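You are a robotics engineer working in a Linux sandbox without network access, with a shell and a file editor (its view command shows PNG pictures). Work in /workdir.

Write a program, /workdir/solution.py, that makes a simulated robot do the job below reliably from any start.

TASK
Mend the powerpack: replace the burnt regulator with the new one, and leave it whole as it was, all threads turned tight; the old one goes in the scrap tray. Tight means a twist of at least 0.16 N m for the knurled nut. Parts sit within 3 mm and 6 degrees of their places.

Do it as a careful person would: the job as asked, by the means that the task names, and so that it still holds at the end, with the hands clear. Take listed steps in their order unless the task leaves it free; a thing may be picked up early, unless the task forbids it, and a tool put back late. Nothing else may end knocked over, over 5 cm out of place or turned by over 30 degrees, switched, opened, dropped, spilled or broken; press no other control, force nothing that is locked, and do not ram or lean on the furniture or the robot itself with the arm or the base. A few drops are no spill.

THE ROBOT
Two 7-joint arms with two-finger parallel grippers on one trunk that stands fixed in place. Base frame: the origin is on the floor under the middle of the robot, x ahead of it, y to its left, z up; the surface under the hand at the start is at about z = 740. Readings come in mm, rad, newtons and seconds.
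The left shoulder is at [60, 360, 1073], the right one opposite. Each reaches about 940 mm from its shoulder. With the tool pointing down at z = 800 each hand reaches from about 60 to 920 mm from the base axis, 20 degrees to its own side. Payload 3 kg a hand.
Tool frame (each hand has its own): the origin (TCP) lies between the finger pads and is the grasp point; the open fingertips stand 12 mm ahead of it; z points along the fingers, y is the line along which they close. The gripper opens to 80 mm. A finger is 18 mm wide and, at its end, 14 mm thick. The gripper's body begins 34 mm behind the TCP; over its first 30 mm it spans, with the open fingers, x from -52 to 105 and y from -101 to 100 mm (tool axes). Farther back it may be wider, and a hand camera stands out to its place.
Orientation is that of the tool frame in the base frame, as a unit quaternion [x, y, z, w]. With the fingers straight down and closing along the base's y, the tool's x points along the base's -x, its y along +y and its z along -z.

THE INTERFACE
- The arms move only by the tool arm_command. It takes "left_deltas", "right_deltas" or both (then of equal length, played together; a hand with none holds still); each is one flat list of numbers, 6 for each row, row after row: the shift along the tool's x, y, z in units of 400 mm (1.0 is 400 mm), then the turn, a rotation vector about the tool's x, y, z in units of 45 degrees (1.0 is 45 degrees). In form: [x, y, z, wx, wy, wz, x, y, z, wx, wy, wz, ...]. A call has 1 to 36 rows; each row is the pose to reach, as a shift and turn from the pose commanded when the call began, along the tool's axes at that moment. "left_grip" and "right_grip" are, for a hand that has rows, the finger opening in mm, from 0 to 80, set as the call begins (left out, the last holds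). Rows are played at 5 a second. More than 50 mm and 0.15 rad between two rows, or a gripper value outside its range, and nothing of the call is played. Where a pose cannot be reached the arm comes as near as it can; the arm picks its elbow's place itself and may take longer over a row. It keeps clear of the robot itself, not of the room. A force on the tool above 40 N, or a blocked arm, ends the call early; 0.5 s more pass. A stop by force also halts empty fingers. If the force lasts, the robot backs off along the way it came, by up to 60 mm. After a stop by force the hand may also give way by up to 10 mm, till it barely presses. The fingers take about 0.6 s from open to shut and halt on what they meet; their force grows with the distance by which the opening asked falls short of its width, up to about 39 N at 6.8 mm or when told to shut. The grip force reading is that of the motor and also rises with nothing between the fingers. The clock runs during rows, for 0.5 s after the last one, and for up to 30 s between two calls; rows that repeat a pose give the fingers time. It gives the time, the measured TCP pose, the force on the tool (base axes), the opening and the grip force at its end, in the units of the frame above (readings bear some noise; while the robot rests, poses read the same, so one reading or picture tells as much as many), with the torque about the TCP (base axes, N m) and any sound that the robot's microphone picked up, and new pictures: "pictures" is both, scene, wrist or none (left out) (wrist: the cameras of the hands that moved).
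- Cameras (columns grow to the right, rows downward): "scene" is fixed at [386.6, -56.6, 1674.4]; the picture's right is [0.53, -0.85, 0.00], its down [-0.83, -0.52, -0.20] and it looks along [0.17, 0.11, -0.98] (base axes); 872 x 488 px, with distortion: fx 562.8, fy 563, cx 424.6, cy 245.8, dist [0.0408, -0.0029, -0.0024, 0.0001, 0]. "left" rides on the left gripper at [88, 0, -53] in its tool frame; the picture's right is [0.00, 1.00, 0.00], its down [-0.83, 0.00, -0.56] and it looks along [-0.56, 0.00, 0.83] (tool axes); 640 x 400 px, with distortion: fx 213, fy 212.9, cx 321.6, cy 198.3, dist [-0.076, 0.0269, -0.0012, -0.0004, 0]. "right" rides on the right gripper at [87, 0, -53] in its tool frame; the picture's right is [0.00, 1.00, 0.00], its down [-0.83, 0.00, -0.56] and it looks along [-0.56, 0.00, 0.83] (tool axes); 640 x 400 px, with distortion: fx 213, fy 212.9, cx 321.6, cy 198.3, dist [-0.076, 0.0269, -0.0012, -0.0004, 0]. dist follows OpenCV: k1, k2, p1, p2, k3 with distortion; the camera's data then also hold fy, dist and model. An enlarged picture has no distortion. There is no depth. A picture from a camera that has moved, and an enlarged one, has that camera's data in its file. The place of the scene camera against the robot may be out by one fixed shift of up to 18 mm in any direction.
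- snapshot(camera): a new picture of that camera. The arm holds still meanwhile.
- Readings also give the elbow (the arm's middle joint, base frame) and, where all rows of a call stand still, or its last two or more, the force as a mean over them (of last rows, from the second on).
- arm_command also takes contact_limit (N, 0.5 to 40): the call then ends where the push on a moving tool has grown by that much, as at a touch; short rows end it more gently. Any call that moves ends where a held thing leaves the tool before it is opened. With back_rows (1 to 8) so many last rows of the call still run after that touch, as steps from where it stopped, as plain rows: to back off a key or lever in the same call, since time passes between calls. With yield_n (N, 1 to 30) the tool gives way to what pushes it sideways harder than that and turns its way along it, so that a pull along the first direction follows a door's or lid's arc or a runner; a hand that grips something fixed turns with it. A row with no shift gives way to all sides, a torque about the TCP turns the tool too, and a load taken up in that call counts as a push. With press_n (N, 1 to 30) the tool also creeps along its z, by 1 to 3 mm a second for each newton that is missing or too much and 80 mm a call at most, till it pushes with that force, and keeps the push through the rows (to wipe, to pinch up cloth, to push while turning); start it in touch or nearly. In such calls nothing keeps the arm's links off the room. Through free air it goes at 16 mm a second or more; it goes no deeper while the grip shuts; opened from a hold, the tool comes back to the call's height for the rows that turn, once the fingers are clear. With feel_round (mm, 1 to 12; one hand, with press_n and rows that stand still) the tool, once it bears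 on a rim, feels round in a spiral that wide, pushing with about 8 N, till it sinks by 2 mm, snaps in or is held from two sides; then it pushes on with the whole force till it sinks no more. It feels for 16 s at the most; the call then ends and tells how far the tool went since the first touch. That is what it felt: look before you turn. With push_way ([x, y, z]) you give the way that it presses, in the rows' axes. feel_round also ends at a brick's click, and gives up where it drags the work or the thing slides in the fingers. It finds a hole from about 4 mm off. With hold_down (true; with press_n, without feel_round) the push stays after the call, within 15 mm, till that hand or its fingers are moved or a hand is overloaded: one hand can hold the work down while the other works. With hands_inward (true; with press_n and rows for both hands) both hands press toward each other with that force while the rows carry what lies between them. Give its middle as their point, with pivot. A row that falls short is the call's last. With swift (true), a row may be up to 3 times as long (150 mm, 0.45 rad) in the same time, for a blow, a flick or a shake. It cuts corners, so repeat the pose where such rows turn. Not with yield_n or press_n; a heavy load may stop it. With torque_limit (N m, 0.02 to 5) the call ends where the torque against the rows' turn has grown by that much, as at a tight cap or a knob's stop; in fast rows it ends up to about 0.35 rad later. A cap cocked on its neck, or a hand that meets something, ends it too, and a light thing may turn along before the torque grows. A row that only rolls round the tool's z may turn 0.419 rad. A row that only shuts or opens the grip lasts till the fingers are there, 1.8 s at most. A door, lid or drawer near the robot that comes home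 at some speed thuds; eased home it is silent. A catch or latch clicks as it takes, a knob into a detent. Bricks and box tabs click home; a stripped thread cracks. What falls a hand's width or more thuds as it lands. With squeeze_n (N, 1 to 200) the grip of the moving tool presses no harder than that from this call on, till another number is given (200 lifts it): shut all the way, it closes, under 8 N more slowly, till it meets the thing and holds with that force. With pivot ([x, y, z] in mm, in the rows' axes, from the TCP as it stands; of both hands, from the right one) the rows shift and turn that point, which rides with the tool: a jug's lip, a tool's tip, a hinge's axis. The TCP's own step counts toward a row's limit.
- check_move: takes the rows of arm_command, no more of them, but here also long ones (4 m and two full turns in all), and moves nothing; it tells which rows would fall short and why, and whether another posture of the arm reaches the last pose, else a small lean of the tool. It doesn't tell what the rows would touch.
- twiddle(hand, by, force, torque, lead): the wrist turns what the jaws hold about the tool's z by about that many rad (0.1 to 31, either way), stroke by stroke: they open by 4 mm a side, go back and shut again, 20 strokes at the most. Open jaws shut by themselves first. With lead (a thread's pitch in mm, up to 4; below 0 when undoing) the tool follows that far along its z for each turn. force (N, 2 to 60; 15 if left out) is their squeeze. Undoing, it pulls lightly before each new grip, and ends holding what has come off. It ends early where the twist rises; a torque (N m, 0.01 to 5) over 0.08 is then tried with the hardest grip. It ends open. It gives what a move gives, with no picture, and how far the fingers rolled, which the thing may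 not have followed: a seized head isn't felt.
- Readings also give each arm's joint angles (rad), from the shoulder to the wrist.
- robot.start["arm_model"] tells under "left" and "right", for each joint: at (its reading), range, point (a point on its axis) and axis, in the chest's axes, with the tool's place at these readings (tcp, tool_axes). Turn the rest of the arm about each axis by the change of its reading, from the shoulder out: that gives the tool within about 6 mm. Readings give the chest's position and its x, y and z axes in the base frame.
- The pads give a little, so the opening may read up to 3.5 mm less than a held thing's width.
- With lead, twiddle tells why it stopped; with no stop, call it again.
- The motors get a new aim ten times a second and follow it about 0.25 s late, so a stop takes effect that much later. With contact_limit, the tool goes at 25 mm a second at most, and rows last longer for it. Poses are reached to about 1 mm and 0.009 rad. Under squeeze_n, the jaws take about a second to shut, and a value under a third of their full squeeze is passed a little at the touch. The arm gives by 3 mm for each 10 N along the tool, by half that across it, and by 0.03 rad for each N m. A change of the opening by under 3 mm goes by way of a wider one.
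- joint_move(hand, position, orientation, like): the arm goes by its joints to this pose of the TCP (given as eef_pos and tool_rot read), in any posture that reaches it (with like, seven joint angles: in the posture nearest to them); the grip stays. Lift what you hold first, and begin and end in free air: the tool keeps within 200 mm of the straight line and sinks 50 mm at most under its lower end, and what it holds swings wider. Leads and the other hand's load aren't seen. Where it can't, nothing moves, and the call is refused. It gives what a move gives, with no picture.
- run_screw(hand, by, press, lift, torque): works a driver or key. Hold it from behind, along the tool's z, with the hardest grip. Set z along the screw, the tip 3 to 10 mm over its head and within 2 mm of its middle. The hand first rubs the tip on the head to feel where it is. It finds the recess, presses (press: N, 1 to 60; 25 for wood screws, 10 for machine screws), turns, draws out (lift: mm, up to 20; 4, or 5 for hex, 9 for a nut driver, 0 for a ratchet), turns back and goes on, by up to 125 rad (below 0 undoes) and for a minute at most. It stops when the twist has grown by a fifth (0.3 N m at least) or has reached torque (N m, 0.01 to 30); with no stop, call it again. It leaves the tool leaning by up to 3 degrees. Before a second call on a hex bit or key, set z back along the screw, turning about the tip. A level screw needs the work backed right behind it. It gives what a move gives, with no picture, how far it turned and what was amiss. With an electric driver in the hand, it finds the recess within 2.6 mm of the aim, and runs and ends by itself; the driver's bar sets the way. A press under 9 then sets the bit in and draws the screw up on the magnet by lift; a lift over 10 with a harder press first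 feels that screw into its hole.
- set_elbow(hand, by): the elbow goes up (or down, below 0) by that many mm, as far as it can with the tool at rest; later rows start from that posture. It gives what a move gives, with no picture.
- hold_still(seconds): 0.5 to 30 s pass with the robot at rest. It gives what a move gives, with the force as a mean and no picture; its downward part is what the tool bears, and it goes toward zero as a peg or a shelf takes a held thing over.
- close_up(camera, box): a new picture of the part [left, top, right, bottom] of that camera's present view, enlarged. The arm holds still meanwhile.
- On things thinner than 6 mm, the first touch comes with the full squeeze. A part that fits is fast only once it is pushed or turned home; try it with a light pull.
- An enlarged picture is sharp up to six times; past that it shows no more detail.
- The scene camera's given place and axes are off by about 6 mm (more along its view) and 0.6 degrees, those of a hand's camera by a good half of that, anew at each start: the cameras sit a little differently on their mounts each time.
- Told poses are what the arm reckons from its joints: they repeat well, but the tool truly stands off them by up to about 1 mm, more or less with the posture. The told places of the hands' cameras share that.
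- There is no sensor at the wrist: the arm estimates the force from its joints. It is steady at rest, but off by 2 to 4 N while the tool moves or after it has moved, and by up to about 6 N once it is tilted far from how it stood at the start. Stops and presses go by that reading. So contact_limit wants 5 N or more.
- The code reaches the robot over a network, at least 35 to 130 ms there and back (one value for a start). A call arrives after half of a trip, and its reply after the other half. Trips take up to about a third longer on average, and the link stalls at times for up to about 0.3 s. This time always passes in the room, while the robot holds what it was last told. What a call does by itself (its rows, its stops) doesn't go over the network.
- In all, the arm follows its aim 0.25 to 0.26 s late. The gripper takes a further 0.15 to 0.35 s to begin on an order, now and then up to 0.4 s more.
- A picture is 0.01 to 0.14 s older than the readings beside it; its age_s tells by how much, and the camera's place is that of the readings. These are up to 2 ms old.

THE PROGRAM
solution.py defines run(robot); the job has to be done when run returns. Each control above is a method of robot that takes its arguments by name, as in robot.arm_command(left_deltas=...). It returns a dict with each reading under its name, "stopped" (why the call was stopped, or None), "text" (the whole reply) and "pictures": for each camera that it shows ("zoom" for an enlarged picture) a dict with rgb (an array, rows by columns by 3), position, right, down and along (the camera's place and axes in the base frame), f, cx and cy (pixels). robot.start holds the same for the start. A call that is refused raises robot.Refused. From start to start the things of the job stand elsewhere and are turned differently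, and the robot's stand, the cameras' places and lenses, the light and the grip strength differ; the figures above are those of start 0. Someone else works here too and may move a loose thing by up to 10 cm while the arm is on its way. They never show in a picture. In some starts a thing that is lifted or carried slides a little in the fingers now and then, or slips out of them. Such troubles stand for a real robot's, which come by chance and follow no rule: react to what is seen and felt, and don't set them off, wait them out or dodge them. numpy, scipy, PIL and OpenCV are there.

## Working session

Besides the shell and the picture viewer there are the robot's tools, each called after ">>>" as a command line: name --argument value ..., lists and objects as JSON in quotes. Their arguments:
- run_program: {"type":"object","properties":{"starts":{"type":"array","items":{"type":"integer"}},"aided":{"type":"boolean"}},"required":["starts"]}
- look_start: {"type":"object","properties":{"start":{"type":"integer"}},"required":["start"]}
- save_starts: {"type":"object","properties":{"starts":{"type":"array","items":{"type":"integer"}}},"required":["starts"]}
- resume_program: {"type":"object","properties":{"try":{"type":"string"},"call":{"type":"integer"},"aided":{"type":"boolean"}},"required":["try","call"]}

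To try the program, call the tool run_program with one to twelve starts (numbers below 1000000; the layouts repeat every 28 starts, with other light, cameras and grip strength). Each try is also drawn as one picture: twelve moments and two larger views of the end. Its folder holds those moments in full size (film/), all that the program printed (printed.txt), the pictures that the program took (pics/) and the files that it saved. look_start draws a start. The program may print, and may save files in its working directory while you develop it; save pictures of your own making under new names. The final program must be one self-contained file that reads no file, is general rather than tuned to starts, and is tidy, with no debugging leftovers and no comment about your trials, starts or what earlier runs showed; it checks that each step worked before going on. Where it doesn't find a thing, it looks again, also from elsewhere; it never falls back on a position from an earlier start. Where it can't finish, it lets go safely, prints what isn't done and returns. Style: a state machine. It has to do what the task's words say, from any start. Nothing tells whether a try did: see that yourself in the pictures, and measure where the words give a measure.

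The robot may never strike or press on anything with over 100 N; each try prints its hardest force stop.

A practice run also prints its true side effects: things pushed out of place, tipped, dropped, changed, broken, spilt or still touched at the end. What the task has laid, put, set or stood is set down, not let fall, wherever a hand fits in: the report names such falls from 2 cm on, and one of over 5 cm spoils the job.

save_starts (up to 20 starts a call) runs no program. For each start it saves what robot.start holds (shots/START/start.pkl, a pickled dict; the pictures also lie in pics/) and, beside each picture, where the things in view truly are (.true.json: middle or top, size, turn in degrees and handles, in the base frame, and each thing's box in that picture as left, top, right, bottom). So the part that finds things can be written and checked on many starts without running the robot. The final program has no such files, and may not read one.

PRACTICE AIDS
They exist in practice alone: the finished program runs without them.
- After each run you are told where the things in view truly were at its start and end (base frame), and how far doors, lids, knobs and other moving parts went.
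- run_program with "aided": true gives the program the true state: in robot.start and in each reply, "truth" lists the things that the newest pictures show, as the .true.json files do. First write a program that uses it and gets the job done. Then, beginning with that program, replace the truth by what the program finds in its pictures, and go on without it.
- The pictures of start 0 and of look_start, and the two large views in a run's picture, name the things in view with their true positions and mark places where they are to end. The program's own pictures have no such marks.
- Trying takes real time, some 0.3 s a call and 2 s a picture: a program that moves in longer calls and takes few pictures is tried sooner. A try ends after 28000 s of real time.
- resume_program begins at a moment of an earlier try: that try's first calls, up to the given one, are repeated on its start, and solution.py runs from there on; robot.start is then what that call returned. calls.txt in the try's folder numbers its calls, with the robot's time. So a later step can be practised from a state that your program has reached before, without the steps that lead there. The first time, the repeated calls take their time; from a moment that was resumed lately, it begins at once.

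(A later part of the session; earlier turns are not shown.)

>>> run_program --starts '[1,9]' --aided true

```text
start 1: the program ran to its end; ended at 561 s after 404 calls; force stops 0; side effects: none; picture: runs/018_start1/film.png
truly, at the start (base frame, mm): powerpack base middle [638.0, -39.0, 776.0], turned -177.0 degrees; new regulator middle [394.0, 18.0, 748.0], turned -143.0 degrees; powerpack cover middle [638.0, -39.0, 785.0], turned -177.0 degrees; knurled nut middle [652.0, -38.0, 812.0], turned -177.0 degrees; scrap top [503.0, 105.0, 744.0], turned -131.0 degrees; scrap tray middle [503.0, 105.0, 752.0], turned -131.0 degrees
truly, at the end (base frame, mm): powerpack base middle [638.0, -39.0, 776.0], turned -177.0 degrees; new regulator middle [593.0, -42.0, 769.0], turned -177.0 degrees; heat sink middle [593.0, -42.0, 788.0], turned -177.0 degrees; powerpack cover middle [639.0, -40.0, 785.0], turned -177.0 degrees; knurled nut middle [652.0, -38.0, 812.0], turned -83.0 degrees; burnt regulator middle [503.0, 105.0, 752.0], turned -132.0 degrees; scrap top [503.0, 105.0, 744.0], turned -131.0 degrees
Setback (seat the new regulator): the new regulator was not where it had been seen
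The powerpack is mended.

start 9: the program ran to its end; ended at 502 s after 343 calls; force stops 0; side effects: none; picture: runs/018_start9/film.png
truly, at the start (base frame, mm): powerpack base middle [483.0, -459.0, 776.0], turned 139.0 degrees; new regulator middle [402.0, -331.0, 748.0], turned -24.0 degrees; powerpack cover middle [483.0, -459.0, 785.0], turned 139.0 degrees; knurled nut middle [494.0, -469.0, 812.0], turned 139.0 degrees; scrap top [745.0, -420.0, 744.0], turned 180.0 degrees
truly, at the end (base frame, mm): powerpack base middle [482.0, -459.0, 776.0], turned 139.0 degrees; new regulator middle [448.0, -429.0, 769.0], turned 138.0 degrees; powerpack cover middle [482.0, -459.0, 785.0], turned 138.0 degrees; knurled nut middle [493.0, -468.0, 812.0], turned -72.0 degrees; burnt regulator middle [744.0, -419.0, 752.0], turned 180.0 degrees; scrap top [745.0, -420.0, 744.0], turned 180.0 degrees
The powerpack is mended.
```

View /workdir/runs/018_start1/film.png

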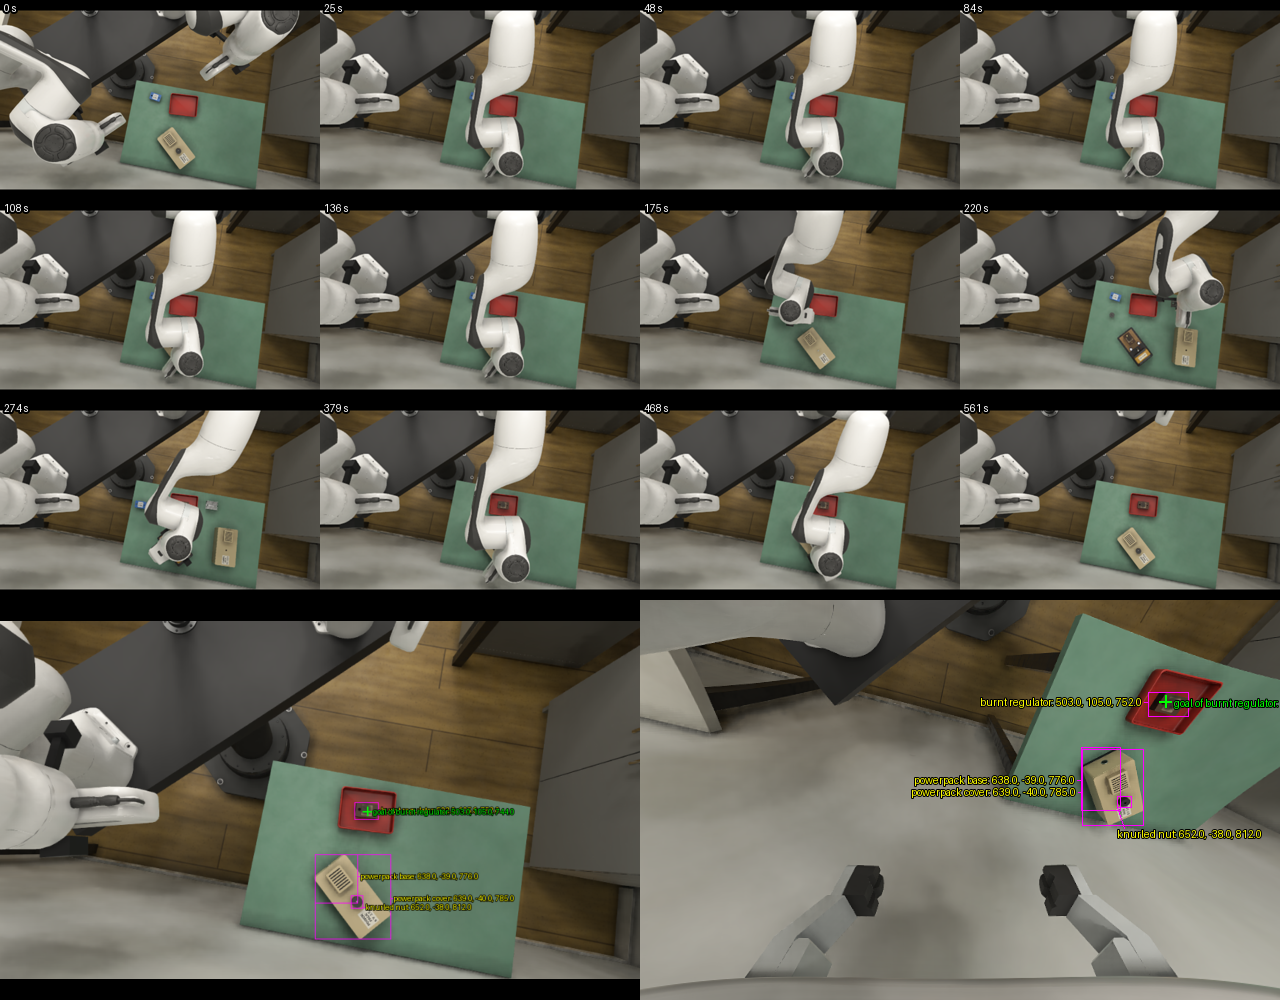

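```bash
cd /workdir && wc -l runs/018_start1/log.txt && awk 'NR<=36' runs/018_start1/log.txt | cut -c1-200; echo ...; grep -n "=====" runs/018_start1/log.txt
```

```text
441 runs/018_start1/log.txt
   0.0 #0 ===== SURVEY turns 0.00 real 0
   0.0 #1 calibrate left True share 1.00 [-0.28 3.71 11.11]
   0.0 #2 calibrate right True share 1.00 [0.29 -2.09 -1.97]
   0.0 #4 spot cover [638.5 -38.0 752.0] ERR [0.5 1.0 -0.0] yaw 0.0 tilt 0.1/0
   0.0 #4 spot new regulator [394.8 16.6 740.0] ERR [0.8 -1.4 0.0] yaw 0.2 tilt 0.0/0
   0.0 #4 spot scrap tray [503.3 105.7 739.8] ERR [0.3 0.7 -0.2] yaw -0.2 tilt 0.1/0
   0.0 #4 ===== MAKE_ROOM turns 0.00 real 6
   0.0 #4 roomier None
   0.0 #4 ===== UNDO_NUT turns 0.00 real 7
   4.4 #5   r 6 {} [305.2 -271.2 1149.3] yaw 150 F [2.1 -1.6 -2.3] Tz -0.13 gap 79.9   
   8.5 #6   l 13 {'left_grip': 32.0} [651.9 -37.7 889.8] yaw 77 F [0.7 1.0 -0.4] Tz -0.12 gap 32.4   
   8.5 #7 glance cover share 0.96/140  step [-0.2 -1.7 0.2] -0.0 ERR [0.3 -0.6 0.2] yaw -0.0 tilt 0.1/0 
   8.5 #8 glance knurled nut share 0.96/46  step [-0.1 -0.1 0.2] -0.0 ERR [0.2 -1.0 -0.1] yaw 0.0 tilt 0.0/0 
  11.0 #9   l 4 {} [652.2 -39.3 841.0] yaw 77 F [0.0 0.0 1.0] Tz 0.02 gap 32.4   
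  11.0 #10 glance knurled nut share 0.96/46  step [-0.0 -0.4 -0.0] -0.0 ERR [0.1 -1.4 -0.1] yaw 0.0 tilt 0.1/0 
  12.9 #11   l 6 {'contact_limit': 8} [652.7 -39.2 818.9] yaw 77 F [0.6 -0.2 0.9] Tz 0.03 gap 32.4   
  14.2 #12   l 1 {'squeeze_n': 200, 'left_grip': 0.0} [652.4 -39.2 819.0] yaw 77 F [0.3 -0.5 0.9] Tz 0.05 gap 22.8   
  16.0 #13   l 6 {} [653.1 -38.3 819.5] yaw -163 F [1.3 0.8 0.4] Tz 0.02 gap 22.8   
  17.2 #14   l 1 {'left_grip': 32.0} [652.2 -39.3 819.4] yaw -163 F [0.4 -0.9 0.5] Tz -0.05 gap 31.7   
  19.1 #15   l 6 {} [653.1 -38.4 818.6] yaw 77 F [0.2 -0.5 0.9] Tz -0.06 gap 31.7   
  19.9 #16   l 1 {} [652.2 -39.8 819.9] yaw 77 F [0.5 -0.3 0.3] Tz -0.14 gap 31.7   
  21.3 #17   l 1 {'squeeze_n': 25, 'left_grip': 0.0} [652.2 -39.9 819.8] yaw 77 F [0.0 0.3 0.9] Tz -0.13 gap 22.8   
  23.1 #18   l 6 {} [653.6 -38.3 820.0] yaw -162 F [3.7 0.6 0.9] Tz 0.02 gap 22.8   
  25.1 #19   l 1 {'left_grip': 32.0} [653.6 -38.3 820.0] yaw -162 F [0.4 -0.9 0.6] Tz -0.03 gap 31.9   
  26.9 #20   l 6 {} [651.8 -39.1 819.3] yaw 77 F [0.0 -1.1 -0.2] Tz -0.11 gap 31.9   
  27.7 #21   l 1 {} [652.3 -38.9 819.7] yaw 77 F [0.6 -1.2 -0.2] Tz -0.15 gap 31.9   
  29.5 #22   l 1 {'squeeze_n': 25, 'left_grip': 0.0} [652.1 -39.5 819.7] yaw 77 F [2.9 -2.8 -0.4] Tz -0.12 gap 22.8   
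  31.4 #23   l 6 {} [653.4 -38.0 820.0] yaw -163 F [2.3 0.5 -0.5] Tz -0.13 gap 22.8   
  32.7 #24   l 1 {'left_grip': 32.0} [652.4 -39.5 820.0] yaw -163 F [0.7 -1.0 -0.5] Tz -0.12 gap 31.9   
  34.5 #25   l 6 {} [652.2 -39.6 819.9] yaw 77 F [-0.5 -0.5 0.5] Tz -0.02 gap 31.9   
  35.3 #26   l 1 {} [652.2 -39.6 819.8] yaw 77 F [-0.2 -0.2 0.8] Tz -0.01 gap 31.9   
  36.9 #27   l 1 {'squeeze_n': 25, 'left_grip': 0.0} [652.2 -39.1 819.9] yaw 77 F [-1.9 1.4 2.7] Tz -0.06 gap 22.8   
  38.7 #28   l 6 {} [653.1 -38.3 820.2] yaw -163 F [2.5 1.1 -0.2] Tz -0.05 gap 22.8   
  39.9 #29   l 1 {'left_grip': 32.0} [652.2 -39.5 820.5] yaw -163 F [0.8 0.2 -0.4] Tz -0.09 gap 31.9   
  41.8 #30   l 6 {} [652.5 -39.6 820.7] yaw 77 F [0.6 -1.2 0.8] Tz -0.07 gap 31.9   
  42.6 #31   l 1 {} [652.6 -39.4 820.5] yaw 77 F [0.7 -1.5 1.1] Tz -0.07 gap 31.9   
...
1:   0.0 #0 ===== SURVEY turns 0.00 real 0
7:   0.0 #4 ===== MAKE_ROOM turns 0.00 real 6
9:   0.0 #4 ===== UNDO_NUT turns 0.00 real 7
137: 181.6 #129 ===== LIFT_COVER turns 6.33 real 330
159: 205.9 #148 ===== LIFT_SINK turns 6.33 real 365
181: 231.5 #167 ===== SCRAP_OLD turns 6.33 real 404
205: 256.6 #188 ===== FIT_NEW turns 6.33 real 440
219: 266.9 #198 ===== FIT_NEW turns 6.33 real 455
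245: 299.1 #221 ===== FIT_SINK turns 6.33 real 499
279: 337.5 #251 ===== FIT_COVER turns 6.33 real 547
302: 363.7 #271 ===== START_NUT turns 6.33 real 583
328: 393.9 #294 ===== TIGHTEN_NUT turns 5.67 real 634
438: 556.9 #403 ===== PUT_BACK turns -0.11 real 865
439: 556.9 #403 ===== WITHDRAW turns -0.11 real 865
```

```bash
cd /workdir && awk 'NR>=118 && NR<=335' runs/018_start1/log.txt | cut -c1-190 | sed "s/'contact_limit'/cl/; s/'left_grip'/grip/; s/'squeeze_n'/sq/; s/ Tz [-0-9.]*//" | awk '{$1="";print}' 
```

```text
 #113 l 1 {} [652.2 -39.5 824.8] yaw 77 F [0.3 0.4 0.8] gap 31.9
 #114 l 1 {sq: 25, grip: 0.0} [652.0 -39.4 824.8] yaw 77 F [0.3 0.2 0.8] gap 22.8
 #115 l 6 {} [652.8 -38.6 824.9] yaw -163 F [2.2 2.3 0.1] gap 22.8
 #116 l 1 {} [651.8 -39.9 827.0] yaw -163 F [1.3 -0.1 -0.4] gap 22.8
 #116 plan cover left turn 0 lean 0 skew 0 cost 3 [762 147 740]
 #117 l 1 {sq: 25, grip: 0.0} [652.2 -39.4 826.9] yaw -163 F [1.1 -0.3 -0.5] gap 22.8
 #118 l 3 {cl: 12} [652.0 -39.5 838.7] yaw -163 F [1.5 0.2 -0.7] gap 22.8
 #119 l 1 {} [652.0 -39.0 848.9] yaw -163 F [1.2 0.0 0.0] gap 22.8
 #120 load knurled nut share 0.82/40 step [0.2 -0.0 -0.7] [-0.0 -0.5 0.0] ERR [0.8 -0.2 0.2] yaw 0.0 tilt 0.6/0
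 #121 l 8 {} [455.7 -44.7 849.4] yaw 137 F [1.1 -0.9 -0.5] gap 22.8
 #122 load knurled nut share 0.85/39 step [0.1 -0.0 -0.0] [0.3 0.9 0.0] ERR [0.5 -0.6 0.7] yaw 0.0 tilt 0.7/0
 #123 l 19 {cl: 8} [457.2 -45.4 760.4] yaw 137 F [0.5 -0.7 0.7] gap 22.8
 #124 load knurled nut share 0.77/39 step [0.1 0.0 -0.1] [0.3 -0.5 0.0] ERR [0.8 -0.1 0.8] yaw 0.0 tilt 0.6/0
 #125 l 7 {cl: 6} [457.2 -45.2 754.0] yaw 137 F [-0.7 -0.2 1.2] gap 22.8 STOP stopped in row 7 (left hand): the force on the tool changed by as much as was aske
 #125 lower knurled nut height 0.4
 #126 l 1 {grip: 32.0} [457.2 -45.2 753.9] yaw 137 F [-0.6 -0.3 1.1] gap 31.9
 #127 l 3 {cl: 10} [456.7 -45.1 775.6] yaw 137 F [0.6 -0.3 -0.9] gap 31.9
 #128 l 3 {} [456.5 -44.8 847.4] yaw 137 F [-0.4 -0.8 -0.3] gap 31.9
 #129 glance knurled nut share 0.93/45 step [0.6 -0.0 0.0] -0.0 ERR [0.8 -1.0 0.0] yaw 0.0 tilt 0.0/0
 #129 ===== LIFT_COVER turns 6.33 real 330
 #129 plan cover left turn 0 lean 0 skew 0 cost 3 [762 147 740]
 #130 l 6 {grip: 49.0} [592.1 -42.8 889.3] yaw -177 F [-0.4 0.1 0.2] gap 49.0
 #131 glance cover share 1.00/144 step [0.7 0.6 -0.2] 0.0 ERR [1.0 -0.1 -0.0] yaw -0.0 tilt 0.1/0
 #132 l 4 {} [591.9 -41.7 840.6] yaw -177 F [1.4 -0.1 1.6] gap 49.0
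 #133 glance cover share 1.00/132 step [0.1 -0.1 0.2] 0.0 ERR [1.0 -0.2 0.2] yaw -0.0 tilt 0.1/0
 #134 l 6 {cl: 8} [592.4 -42.1 818.8] yaw -177 F [0.6 -0.2 0.4] gap 49.0
 #135 l 1 {sq: 200, grip: 0.0} [592.4 -42.0 818.8] yaw -177 F [-0.2 0.0 0.6] gap 39.6
 #136 l 3 {cl: 12} [592.1 -41.8 833.8] yaw -177 F [0.7 -0.8 -2.9] gap 39.6
 #137 l 4 {} [591.8 -41.6 901.7] yaw -177 F [1.2 -0.2 -0.7] gap 39.6
 #138 load cover share 0.97/132 step [5.6 0.1 3.5] [0.0 -4.5 0.2] ERR [-2.8 -0.1 7.4] yaw 0.1 tilt 4.5/5
 #139 l 1 {} [591.6 -41.6 911.0] yaw -177 F [0.7 -0.3 -1.5] gap 39.6
 #140 l 9 {} [727.6 177.8 901.3] yaw 138 F [-0.6 -1.2 -0.1] gap 39.6
 #141 load cover share 0.95/132 step [0.0 -0.0 0.0] [-0.0 -0.0 -0.0] ERR [0.5 -0.8 0.6] yaw 0.2 tilt 0.3/0
 #142 l 19 {cl: 8} [727.4 178.5 813.1] yaw 138 F [0.4 -1.5 -0.2] gap 39.6
 #143 load cover share 0.99/132 step [0.0 0.0 -0.0] [0.0 -0.0 -0.0] ERR [0.1 -0.2 1.4] yaw -0.1 tilt 0.2/0
 #144 l 7 {cl: 6} [727.8 178.2 807.6] yaw 138 F [0.4 -1.7 1.3] gap 39.6 STOP stopped in row 7 (left hand): the force on the tool changed by as much as was aske
 #144 lower cover height 0.8
 #145 l 1 {grip: 49.0} [727.8 178.2 807.6] yaw 138 F [0.5 -1.7 1.1] gap 49.4
 #146 l 3 {cl: 10} [727.7 178.5 829.2] yaw 138 F [0.1 -0.7 -0.4] gap 49.4
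 #147 l 2 {} [727.2 178.4 877.7] yaw 138 F [0.6 0.5 -0.3] gap 49.4
 #148 glance cover share 1.00/144 step [1.2 -0.8 0.3] -0.2 ERR [1.0 -0.6 0.3] yaw -0.2 tilt 0.1/0
 #148 ===== LIFT_SINK turns 6.33 real 365
 #148 plan heat sink left turn 0 lean 0 skew 0 cost 5 [581 215 740]
 #149 l 9 {grip: 47.0} [593.1 -42.0 866.7] yaw -177 F [-0.1 -0.6 -0.3] gap 47.5
 #150 glance powerpack base share 0.90/122 step [-0.6 0.2 -0.1] 0.0 ERR [0.4 0.0 -0.1] yaw -0.0 tilt 0.1/0
 #151 glance heat sink share 0.94/102 step [0.3 -0.2 0.0] 0.1 ERR [-0.2 -0.6 0.0] yaw 0.1 tilt 0.1/0
 #152 l 4 {} [592.7 -40.9 819.7] yaw -177 F [0.5 -0.7 0.2] gap 47.5
 #153 glance heat sink share 0.91/102 step [0.2 -0.0 -0.1] -0.0 ERR [0.0 -0.6 -0.0] yaw 0.1 tilt 0.2/0
 #154 l 6 {cl: 8} [592.9 -41.0 797.4] yaw -177 F [-0.3 -0.2 1.0] gap 47.5
 #155 l 1 {sq: 25, grip: 0.0} [592.8 -41.0 797.5] yaw -177 F [-0.4 -0.2 0.9] gap 37.7
 #156 l 3 {cl: 12} [592.9 -41.1 809.5] yaw -177 F [-0.1 -0.8 -1.7] gap 37.7
 #157 l 3 {} [592.6 -41.1 855.3] yaw -177 F [-0.6 -1.4 -2.0] gap 37.7
 #158 load heat sink share 0.90/84 step [0.0 -0.0 0.4] [0.1 0.3 -0.1] ERR [0.6 -0.1 -0.1] yaw 0.1 tilt 0.3/0
 #159 l 9 {} [581.3 213.6 856.3] yaw -132 F [-0.4 0.4 -0.2] gap 37.7
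 #160 load heat sink share 0.87/84 step [0.0 -0.0 -0.0] [-0.0 -0.0 0.0] ERR [0.3 0.5 -0.1] yaw -0.2 tilt 0.2/0
 #161 l 19 {cl: 8} [580.9 215.6 766.3] yaw -132 F [0.6 -0.4 0.7] gap 37.7
 #162 load heat sink share 0.98/84 step [-0.1 0.0 0.1] [0.1 0.0 -0.0] ERR [-0.1 0.5 -0.2] yaw -0.2 tilt 0.1/0
 #163 l 7 {cl: 6} [581.2 215.4 760.3] yaw -132 F [0.0 -0.4 1.9] gap 37.7 STOP stopped in row 7 (left hand): the force on the tool changed by as much as was aske
 #163 lower heat sink height -0.2
 #164 l 1 {grip: 47.0} [581.2 215.4 760.3] yaw -132 F [0.1 -0.2 1.8] gap 46.6
 #165 l 3 {cl: 10} [580.8 215.4 782.5] yaw -132 F [0.5 -1.0 -0.5] gap 46.6
 #166 l 3 {} [581.5 216.0 847.0] yaw -132 F [-0.3 -0.8 -0.9] gap 46.6
 #167 glance heat sink share 1.00/102 step [0.1 0.3 -0.1] -0.2 ERR [-0.1 0.5 -0.1] yaw -0.2 tilt 0.1/0
 #167 ===== SCRAP_OLD turns 6.33 real 404
 #167 plan burnt regulator left turn 0 lean 0 skew 0 cost 1 [503 106 744]
 #168 l 9 {grip: 43.0} [593.6 -41.3 850.3] yaw -177 F [-0.6 -0.1 0.5] gap 42.7
 #169 glance powerpack base share 0.88/122 step [-0.3 -0.3 -0.2] -0.0 ERR [0.1 -0.2 -0.3] yaw -0.0 tilt 0.1/0
 #170 glance burnt regulator share 0.79/75 step [0.6 0.7 -0.1] 0.0 ERR [-0.2 0.1 -0.1] yaw -0.0 tilt 0.0/0
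 #171 l 4 {} [592.6 -41.3 801.1] yaw -177 F [0.9 -0.8 1.4] gap 42.7
 #172 glance burnt regulator share 0.71/75 step [0.1 -0.1 0.1] 0.1 ERR [-0.2 -0.0 0.1] yaw 0.0 tilt 0.1/0
 #173 l 6 {cl: 8} [593.0 -41.5 779.1] yaw -177 F [-0.1 -1.5 0.7] gap 42.7
 #174 l 1 {sq: 25, grip: 0.0} [593.0 -41.5 779.1] yaw -177 F [-0.1 -1.5 0.6] gap 33.4
 #175 l 6 {cl: 12} [593.1 -41.0 807.2] yaw -177 F [-0.1 -0.8 -1.7] gap 33.4
 #176 l 3 {} [593.1 -41.2 852.9] yaw -177 F [-0.4 -1.2 -1.1] gap 33.4
 #177 load burnt regulator share 1.00/61 step [0.1 -0.0 -0.1] [0.1 -0.1 0.3] ERR [-0.0 -0.2 0.0] yaw 0.6 tilt 0.1/0
 #178 l 6 {} [503.9 106.4 853.0] yaw -131 F [0.6 -0.5 0.0] gap 33.4
 #179 glance scrap tray share 0.97/34 step [-0.7 -1.1 0.2] -0.0 ERR [-0.4 -0.4 0.1] yaw -0.3 tilt 0.1/0 load
 #180 l 1 {} [503.3 105.2 852.9] yaw -132 F [0.2 0.3 -0.4] gap 33.4
 #181 load burnt regulator share 1.00/61 step [-0.0 0.0 0.0] [0.1 0.0 0.0] ERR [0.3 0.1 0.0] yaw -0.3 tilt 0.1/0
 #182 l 18 {cl: 8} [503.1 104.5 768.3] yaw -132 F [0.5 -0.3 0.9] gap 33.4
 #183 load burnt regulator share 0.92/61 step [0.1 0.0 -0.0] [0.0 -0.1 -0.0] ERR [0.0 -0.6 0.4] yaw -0.3 tilt 0.2/0
 #184 l 7 {cl: 6} [503.1 104.5 762.1] yaw -132 F [-0.4 -0.3 1.2] gap 33.4 STOP stopped in row 7 (left hand): the force on the tool changed by as much as was ask
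 #184 lower burnt regulator height 0.2
 #185 l 1 {grip: 42.0} [503.1 104.5 762.1] yaw -132 F [-0.4 -0.3 1.0] gap 42.5
 #186 l 3 {cl: 10} [503.0 104.3 784.2] yaw -132 F [0.1 -0.6 -1.0] gap 42.5
 #187 l 3 {} [502.4 105.0 846.8] yaw -132 F [0.4 -0.9 -1.0] gap 42.5
 #188 glance burnt regulator share 0.89/75 step [0.6 0.1 0.0] -0.1 ERR [0.1 -0.3 0.1] yaw 0.7 tilt 0.1/0
 #188 ===== FIT_NEW turns 6.33 real 440
 #188 plan new regulator left turn 0 lean 0 skew 0 cost 1 [592 -42 761]
 #189 l 6 {grip: 43.0} [593.1 -41.9 849.6] yaw -177 F [-0.9 0.0 -0.4] gap 42.5
 #190 glance powerpack base share 0.86/122 step [0.0 0.1 -0.1] 0.0 ERR [0.2 -0.1 -0.3] yaw -0.0 tilt 0.1/0
 #191 l 7 {grip: 43.0} [394.0 16.4 846.7] yaw -143 F [0.5 -0.8 0.6] gap 42.5
 #192 glance new regulator share 1.00/75 step [-0.3 1.1 -0.1] 0.0 ERR [0.5 -0.3 -0.1] yaw 0.2 tilt 0.0/0
 #193 TRUTH moved new regulator [394.0, 18.0, 748.0] -143.0 -> [385.0, -62.0, 748.0] -133.0 0
 #193 l 5 {} [394.4 17.7 780.5] yaw -143 F [0.3 0.3 -0.3] gap 42.5
 #194 glance new regulator share 0.00/75 NONE step [-1.7 1.2 0.0] 1.5 ERR [7.8 80.9 -0.1] yaw -8.3 tilt 0.0/0
 #195 spot new regulator [385.9 -61.9 739.9] ERR [0.9 0.1 -0.1] yaw -0.1 tilt 0.0/0
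 #195 !!!!! SETBACK the new regulator was not where it had been seen
 #196 l 1 {grip: 52.0} [394.4 17.7 780.1] yaw -143 F [0.4 0.3 -0.8] gap 52.3
 #197 l 3 {cl: 10} [394.5 17.7 801.7] yaw -143 F [0.1 -0.6 -2.0] gap 52.3
 #198 l 2 {} [394.0 18.1 850.2] yaw -143 F [0.2 -0.8 -1.0] gap 52.3
 #198 ===== FIT_NEW turns 6.33 real 455
 #198 plan new regulator left turn 180 lean 0 skew 0 cost 2 [592 -42 761]
 #199 l 20 {grip: 43.0} [541.5 -26.4 849.1] yaw 58 F [-0.5 -0.6 0.3] gap 43.4
 #200 l 7 {} [591.7 -41.6 847.8] yaw 3 F [-0.6 0.3 0.6] gap 43.4
 #201 glance powerpack base share 0.91/108 step [0.3 0.4 0.5] 0.0 ERR [0.4 0.3 0.1] yaw 0.0 tilt 0.1/0
 #202 l 7 {grip: 43.0} [386.0 -61.7 846.9] yaw 47 F [1.3 -0.6 -0.2] gap 43.4
 #203 glance new regulator share 1.00/75 step [-0.9 -0.2 0.3] -0.0 ERR [-0.0 -0.1 0.2] yaw -0.1 tilt 0.0/0
 #204 l 5 {} [384.5 -62.4 780.4] yaw 47 F [-0.2 -1.1 1.6] gap 43.4
 #205 glance new regulator share 1.00/75 step [0.3 0.4 -0.1] 0.0 ERR [0.3 0.3 0.1] yaw -0.1 tilt 0.0/0
 #206 l 6 {cl: 8} [384.6 -62.1 757.7] yaw 47 F [0.3 -0.1 1.5] gap 43.4
 #207 l 1 {sq: 25, grip: 0.0} [384.7 -62.0 757.7] yaw 47 F [0.0 0.3 1.1] gap 33.4
 #208 l 2 {cl: 12} [385.0 -61.6 763.8] yaw 47 F [-0.2 -0.1 -1.1] gap 33.4
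 #209 l 5 {} [385.0 -61.6 852.8] yaw 47 F [0.6 -0.1 -1.6] gap 33.4
 #210 load new regulator share 1.00/63 step [0.1 -0.1 2.6] [0.0 1.0 0.2] ERR [0.1 -0.5 0.2] yaw -0.1 tilt 0.9/1
 #211 l 1 {} [384.9 -61.6 855.6] yaw 47 F [0.3 -0.1 -1.2] gap 33.4
 #212 l 7 {} [592.1 -42.1 855.3] yaw 3 F [-0.9 -0.5 0.4] gap 33.4
 #213 load new regulator share 1.00/63 step [-0.0 0.0 0.0] [0.0 -0.0 0.0] ERR [-0.5 -0.1 0.7] yaw -0.1 tilt 0.3/0
 #214 glance powerpack base share 0.94/94 step [-0.3 -0.2 -0.1] -0.1 ERR [0.2 0.1 0.1] yaw -0.0 tilt 0.1/0 load
 #215 l 11 {cl: 8} [592.0 -41.7 809.4] yaw 3 F [0.1 -0.7 1.1] gap 33.4
 #216 load new regulator share 1.00/63 step [-0.0 -0.0 0.0] [-0.0 0.0 -0.0] ERR [0.2 -0.6 0.8] yaw -0.1 tilt 0.5/0
 #217 l 22 {cl: 6} [592.2 -42.1 781.8] yaw 3 F [0.0 -0.3 0.5] gap 33.4 STOP stopped in row 22 (left hand): the force on the tool changed by as much as was aske
 #217 lower new regulator height 0.0
 #218 l 1 {grip: 42.0} [592.2 -42.1 781.8] yaw 3 F [-0.1 -0.5 0.4] gap 42.5
 #219 l 3 {cl: 10} [592.2 -41.8 803.6] yaw 3 F [0.2 0.3 -1.0] gap 42.5
 #220 l 2 {} [591.8 -41.4 851.2] yaw 3 F [0.7 -0.8 -1.1] gap 42.5
 #221 glance new regulator share 0.88/75 step [0.4 -0.8 -0.0] -0.0 ERR [-0.4 -0.1 0.1] yaw -0.0 tilt 0.1/0
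 #221 ===== FIT_SINK turns 6.33 real 499
 #221 plan heat sink left turn 0 lean 0 skew 0 cost 1 [592 -41 777]
 #222 l 20 {grip: 47.0} [592.5 -41.3 865.5] yaw 159 F [0.0 0.0 -0.9] gap 47.5
 #223 l 3 {} [591.9 -41.6 867.1] yaw -177 F [1.4 1.1 0.7] gap 47.5
 #224 glance powerpack base share 0.89/122 step [0.2 -0.6 0.0] -0.0 ERR [0.4 -0.5 0.1] yaw -0.1 tilt 0.1/0
 #225 l 9 {grip: 47.0} [581.2 214.9 848.4] yaw -132 F [0.1 -1.0 -0.1] gap 47.5
 #226 glance heat sink share 1.00/102 step [0.2 0.3 -0.1] -0.0 ERR [0.1 0.7 -0.2] yaw -0.2 tilt 0.1/0
 #227 l 5 {} [581.9 215.6 782.4] yaw -132 F [0.7 -0.6 1.1] gap 47.5
 #228 glance heat sink share 1.00/102 step [0.2 -0.5 -0.1] -0.0 ERR [0.4 0.3 -0.3] yaw -0.3 tilt 0.1/0
 #229 l 6 {cl: 8} [581.8 215.8 759.6] yaw -132 F [1.0 -0.3 1.4] gap 47.5
 #230 l 1 {sq: 25, grip: 0.0} [581.8 215.7 759.5] yaw -132 F [1.2 -0.1 1.3] gap 37.7
 #231 l 2 {cl: 12} [581.8 215.7 765.3] yaw -132 F [0.7 0.3 -1.7] gap 37.7
 #232 l 5 {} [581.6 215.1 855.8] yaw -132 F [0.5 1.2 -1.6] gap 37.7
 #233 load heat sink share 0.85/84 step [0.7 -0.0 2.3] [0.1 0.6 0.2] ERR [0.3 0.6 0.5] yaw -0.1 tilt 0.8/1
 #234 l 1 {} [581.6 214.8 857.4] yaw -132 F [0.2 0.7 -1.5] gap 37.7
 #235 l 9 {} [593.7 -42.0 868.7] yaw -177 F [0.3 0.6 -1.0] gap 37.7
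 #236 load heat sink share 0.87/84 step [-0.1 0.1 0.1] [0.2 0.1 -0.1] ERR [0.9 0.1 0.4] yaw -0.1 tilt 0.5/0
 #237 glance powerpack base share 1.00/43 step [-2.4 0.4 -0.2] 0.1 ERR [-2.1 -0.1 -0.2] yaw 0.0 tilt 0.1/0 load
 #238 l 13 {cl: 8} [590.1 -40.9 810.4] yaw -177 F [-0.2 0.1 0.0] gap 37.7
 #239 load heat sink share 1.00/84 step [0.0 -0.0 -0.1] [-0.0 0.0 0.0] ERR [0.3 0.1 0.1] yaw 0.1 tilt 0.4/0
 #240 l 11 {cl: 6} [591.0 -41.6 808.2] yaw -177 F [-0.1 0.3 0.4] gap 37.7 STOP stopped in row 6 (left hand): the force on the tool changed by as much as was ask
 #240 lower heat sink height 9.1
 #241 l 1 {} [591.2 -41.6 811.1] yaw -177 F [0.5 0.4 -1.6] gap 37.7
 #242 l 3 {} [590.0 -41.3 868.9] yaw -177 F [1.0 0.0 -1.6] gap 37.7
 #243 load heat sink share 0.59/86 step [3.7 0.2 -0.5] [0.4 3.5 0.2] ERR [-3.6 -0.5 1.2] yaw 0.3 tilt 3.3/0
 #244 glance powerpack base share 1.00/34 step [2.4 -0.1 -0.1] -0.1 ERR [0.3 -0.2 -0.2] yaw -0.1 tilt 0.1/0 load
 #245 l 13 {cl: 8} [598.7 -41.4 810.5] yaw -178 F [0.8 0.1 0.7] gap 37.7
 #246 load heat sink share 1.00/84 step [-3.7 -0.2 0.5] [-0.4 -3.4 -0.2] ERR [-0.4 -0.8 2.3] yaw 0.7 tilt 3.2/4
 #247 l 11 {cl: 6} [594.0 -41.8 799.4] yaw -177 F [0.7 0.0 1.6] gap 37.7 STOP stopped in row 11 (left hand): the force on the tool changed by as much as was ask
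 #247 lower heat sink height 0.4
 #248 l 1 {grip: 47.0} [594.0 -41.8 799.4] yaw -177 F [0.9 -0.3 1.6] gap 46.6
 #249 l 3 {cl: 10} [593.6 -41.6 821.1] yaw -177 F [0.6 -0.6 -1.6] gap 46.6
 #250 l 2 {} [593.1 -41.5 869.2] yaw -177 F [0.8 0.2 -1.3] gap 46.6
 #251 glance heat sink share 0.91/102 step [0.7 -0.1 0.5] -0.1 ERR [0.0 0.3 0.2] yaw -0.2 tilt 0.2/0
 #251 ===== FIT_COVER turns 6.33 real 547
 #251 plan cover left turn 0 lean 0 skew 0 cost 0 [638 -39 752]
 #252 l 1 {grip: 49.0} [591.4 -42.3 888.3] yaw -177 F [0.1 0.2 0.5] gap 48.7
 #253 glance powerpack base share 0.89/122 step [0.2 -0.1 0.1] 0.1 ERR [0.5 -0.3 -0.1] yaw -0.0 tilt 0.1/0
 #254 l 9 {grip: 49.0} [728.6 176.9 877.4] yaw 137 F [0.1 -0.4 1.0] gap 48.7
 #255 glance cover share 1.00/144 step [-0.1 0.9 -0.1] 0.1 ERR [0.9 0.3 0.2] yaw -0.2 tilt 0.1/0
 #256 l 4 {} [728.4 178.7 828.6] yaw 138 F [0.0 -1.0 1.6] gap 48.7
 #257 glance cover share 1.00/132 step [0.1 -0.8 0.2] -0.1 ERR [1.0 -0.5 0.4] yaw -0.2 tilt 0.1/0
 #258 l 6 {cl: 8} [728.7 178.2 807.6] yaw 138 F [0.5 -0.9 1.3] gap 48.7
 #259 l 1 {sq: 200, grip: 0.0} [728.6 178.2 807.6] yaw 138 F [0.8 -1.3 0.5] gap 39.6
 #260 l 2 {cl: 12} [728.3 178.3 813.1] yaw 138 F [0.4 -0.9 -2.2] gap 39.6
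 #261 l 5 {} [727.8 178.1 901.7] yaw 138 F [1.3 1.2 -2.6] gap 39.6
 #262 load cover share 0.94/134 step [1.1 -0.3 0.2] [-0.3 -0.3 0.1] ERR [-0.0 -0.0 -0.1] yaw -0.4 tilt 0.1/0
 #263 l 9 {} [593.0 -42.2 901.9] yaw -177 F [1.0 0.0 -0.5] gap 39.6
 #264 load cover share 0.96/132 step [3.4 0.1 2.9] [0.1 -3.2 0.0] ERR [-2.0 -0.3 5.3] yaw -0.2 tilt 3.0/3
 #265 l 15 {cl: 8} [592.4 -41.7 834.2] yaw -177 F [-0.2 -0.3 0.1] gap 39.6
 #266 load cover share 0.96/132 step [-0.1 0.1 0.1] [0.1 0.0 -0.0] ERR [0.2 0.2 1.0] yaw 0.2 tilt 0.3/0
 #267 l 13 {cl: 6} [592.2 -42.1 820.1] yaw -177 F [-1.3 0.8 1.5] gap 39.6 STOP stopped in row 13 (left hand): the force on the tool changed by as much as was a
 #267 lower cover height 1.0
 #268 l 1 {grip: 49.0} [592.2 -42.1 820.0] yaw -177 F [-0.3 0.2 0.2] gap 49.4
 #269 l 3 {cl: 10} [591.9 -41.8 841.7] yaw -177 F [0.3 -0.4 -1.4] gap 49.4
 #270 l 2 {} [591.9 -41.8 889.8] yaw -177 F [0.9 -0.3 1.1] gap 49.4
 #271 glance cover share 1.00/144 step [0.7 -0.1 0.4] 0.2 ERR [0.3 -0.4 0.3] yaw 0.2 tilt 0.1/0
 #271 ===== START_NUT turns 6.33 real 583
 #271 plan knurled nut left turn 0 lean 0 skew 0 cost 0 [652 -39 805]
 #272 l 5 {grip: 32.0} [653.2 -39.0 889.5] yaw 153 F [-0.7 -0.7 0.5] gap 32.4
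 #273 glance cover share 1.00/140 step [0.5 -0.1 0.2] 0.2 ERR [0.0 -0.4 0.0] yaw 0.2 tilt 0.1/0
 #274 l 7 {grip: 32.0} [456.7 -45.6 846.5] yaw 137 F [0.1 0.3 1.0] gap 32.4
 #275 glance knurled nut share 0.91/45 step [0.0 0.3 0.0] 0.0 ERR [0.8 -0.7 0.1] yaw 0.0 tilt 0.0/0
 #276 l 5 {} [457.4 -45.3 776.8] yaw 137 F [0.1 -1.0 0.9] gap 32.4
 #277 glance knurled nut share 0.91/46 step [0.0 -0.3 -0.1] -0.0 ERR [0.8 -1.0 -0.1] yaw 0.0 tilt 0.1/0
 #278 l 6 {cl: 8} [456.8 -44.7 753.9] yaw 137 F [0.3 -1.3 1.8] gap 32.4
 #279 l 1 {sq: 25, grip: 0.0} [456.8 -44.7 754.0] yaw 137 F [0.3 -1.2 1.6] gap 22.8
 #280 l 2 {cl: 12} [456.9 -44.9 760.2] yaw 137 F [-0.3 -1.1 -0.1] gap 22.8
 #281 l 5 {} [456.8 -45.0 849.0] yaw 137 F [0.6 -0.1 -1.0] gap 22.8
 #282 load knurled nut share 0.88/40 step [-0.3 0.0 -0.5] [0.1 -0.4 0.0] ERR [0.0 -0.2 0.1] yaw 0.0 tilt 0.6/0
 #283 l 8 {} [653.5 -39.0 888.6] yaw -163 F [0.1 -0.4 -0.9] gap 22.8
 #284 load knurled nut share 0.88/40 step [0.2 -0.1 -0.1] [0.3 0.8 -0.0] ERR [0.7 -1.1 -0.3] yaw 0.0 tilt 0.8/0
 #285 glance cover share 1.00/145 step [0.1 -0.1 0.1] -0.0 ERR [0.1 -0.5 0.2] yaw 0.1 tilt 0.1/0 load
 #286 l 13 {cl: 8} [653.0 -38.4 829.8] yaw -163 F [-0.1 0.5 0.5] gap 22.8
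 #287 load knurled nut share 0.88/40 step [0.0 0.0 -0.0] [0.2 -0.1 0.0] ERR [0.0 -0.5 -0.0] yaw 0.0 tilt 0.3/0
 #288 l 11 {cl: 6} [652.8 -38.6 825.0] yaw -163 F [0.2 0.6 0.8] gap 22.8 STOP stopped in row 8 (left hand): the force on the tool changed by as much as was ask
 #288 lower knurled nut height 6.5
 #289 l 15 {'press_n': 4} [652.4 -39.1 824.6] yaw 77 F [-4.1 2.5 4.4] gap 22.8
 #290 l 1 {} [652.4 -39.1 824.7] yaw 77 F [-2.5 1.4 0.7] gap 22.8
 #291 l 1 {} [652.5 -39.1 824.6] yaw 77 F [-3.9 2.6 4.4] gap 22.8
 #292 l 1 {grip: 32.0} [652.4 -39.1 824.6] yaw 77 F [0.8 1.0 1.0] gap 31.9
 #293 l 3 {cl: 10} [653.7 -38.4 846.4] yaw 77 F [1.2 -1.2 -1.0] gap 31.9
 #294 l 2 {} [653.3 -38.7 892.7] yaw 77 F [-0.9 -0.3 -1.8] gap 31.9
 #294 ===== TIGHTEN_NUT turns 5.67 real 634
 #295 l 15 {grip: 32.0} [653.0 -38.8 894.6] yaw -168 F [-0.7 -0.6 0.9] gap 31.9
 #296 glance cover share 0.97/152 step [0.0 -0.2 -0.0] 0.0 ERR [0.1 -0.8 0.1] yaw 0.2 tilt 0.1/0
 #297 glance knurled nut share 0.96/46 step [-0.4 0.5 0.1] 0.0 ERR [0.7 -0.5 -0.5] yaw 0.0 tilt 0.0/0
 #298 l 4 {} [652.0 -38.3 847.7] yaw -168 F [0.7 -0.1 0.9] gap 31.9
 #299 glance knurled nut share 0.96/47 step [0.3 -0.1 -0.0] 0.0 ERR [1.0 -0.6 -0.5] yaw 0.0 tilt 0.0/0
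 #300 l 6 {cl: 8} [652.9 -38.8 824.7] yaw -168 F [-0.3 0.1 1.2] gap 31.9
 #301 l 1 {sq: 25, grip: 0.0} [653.0 -38.4 825.0] yaw -168 F [-0.3 -0.1 1.0] gap 23.0
```

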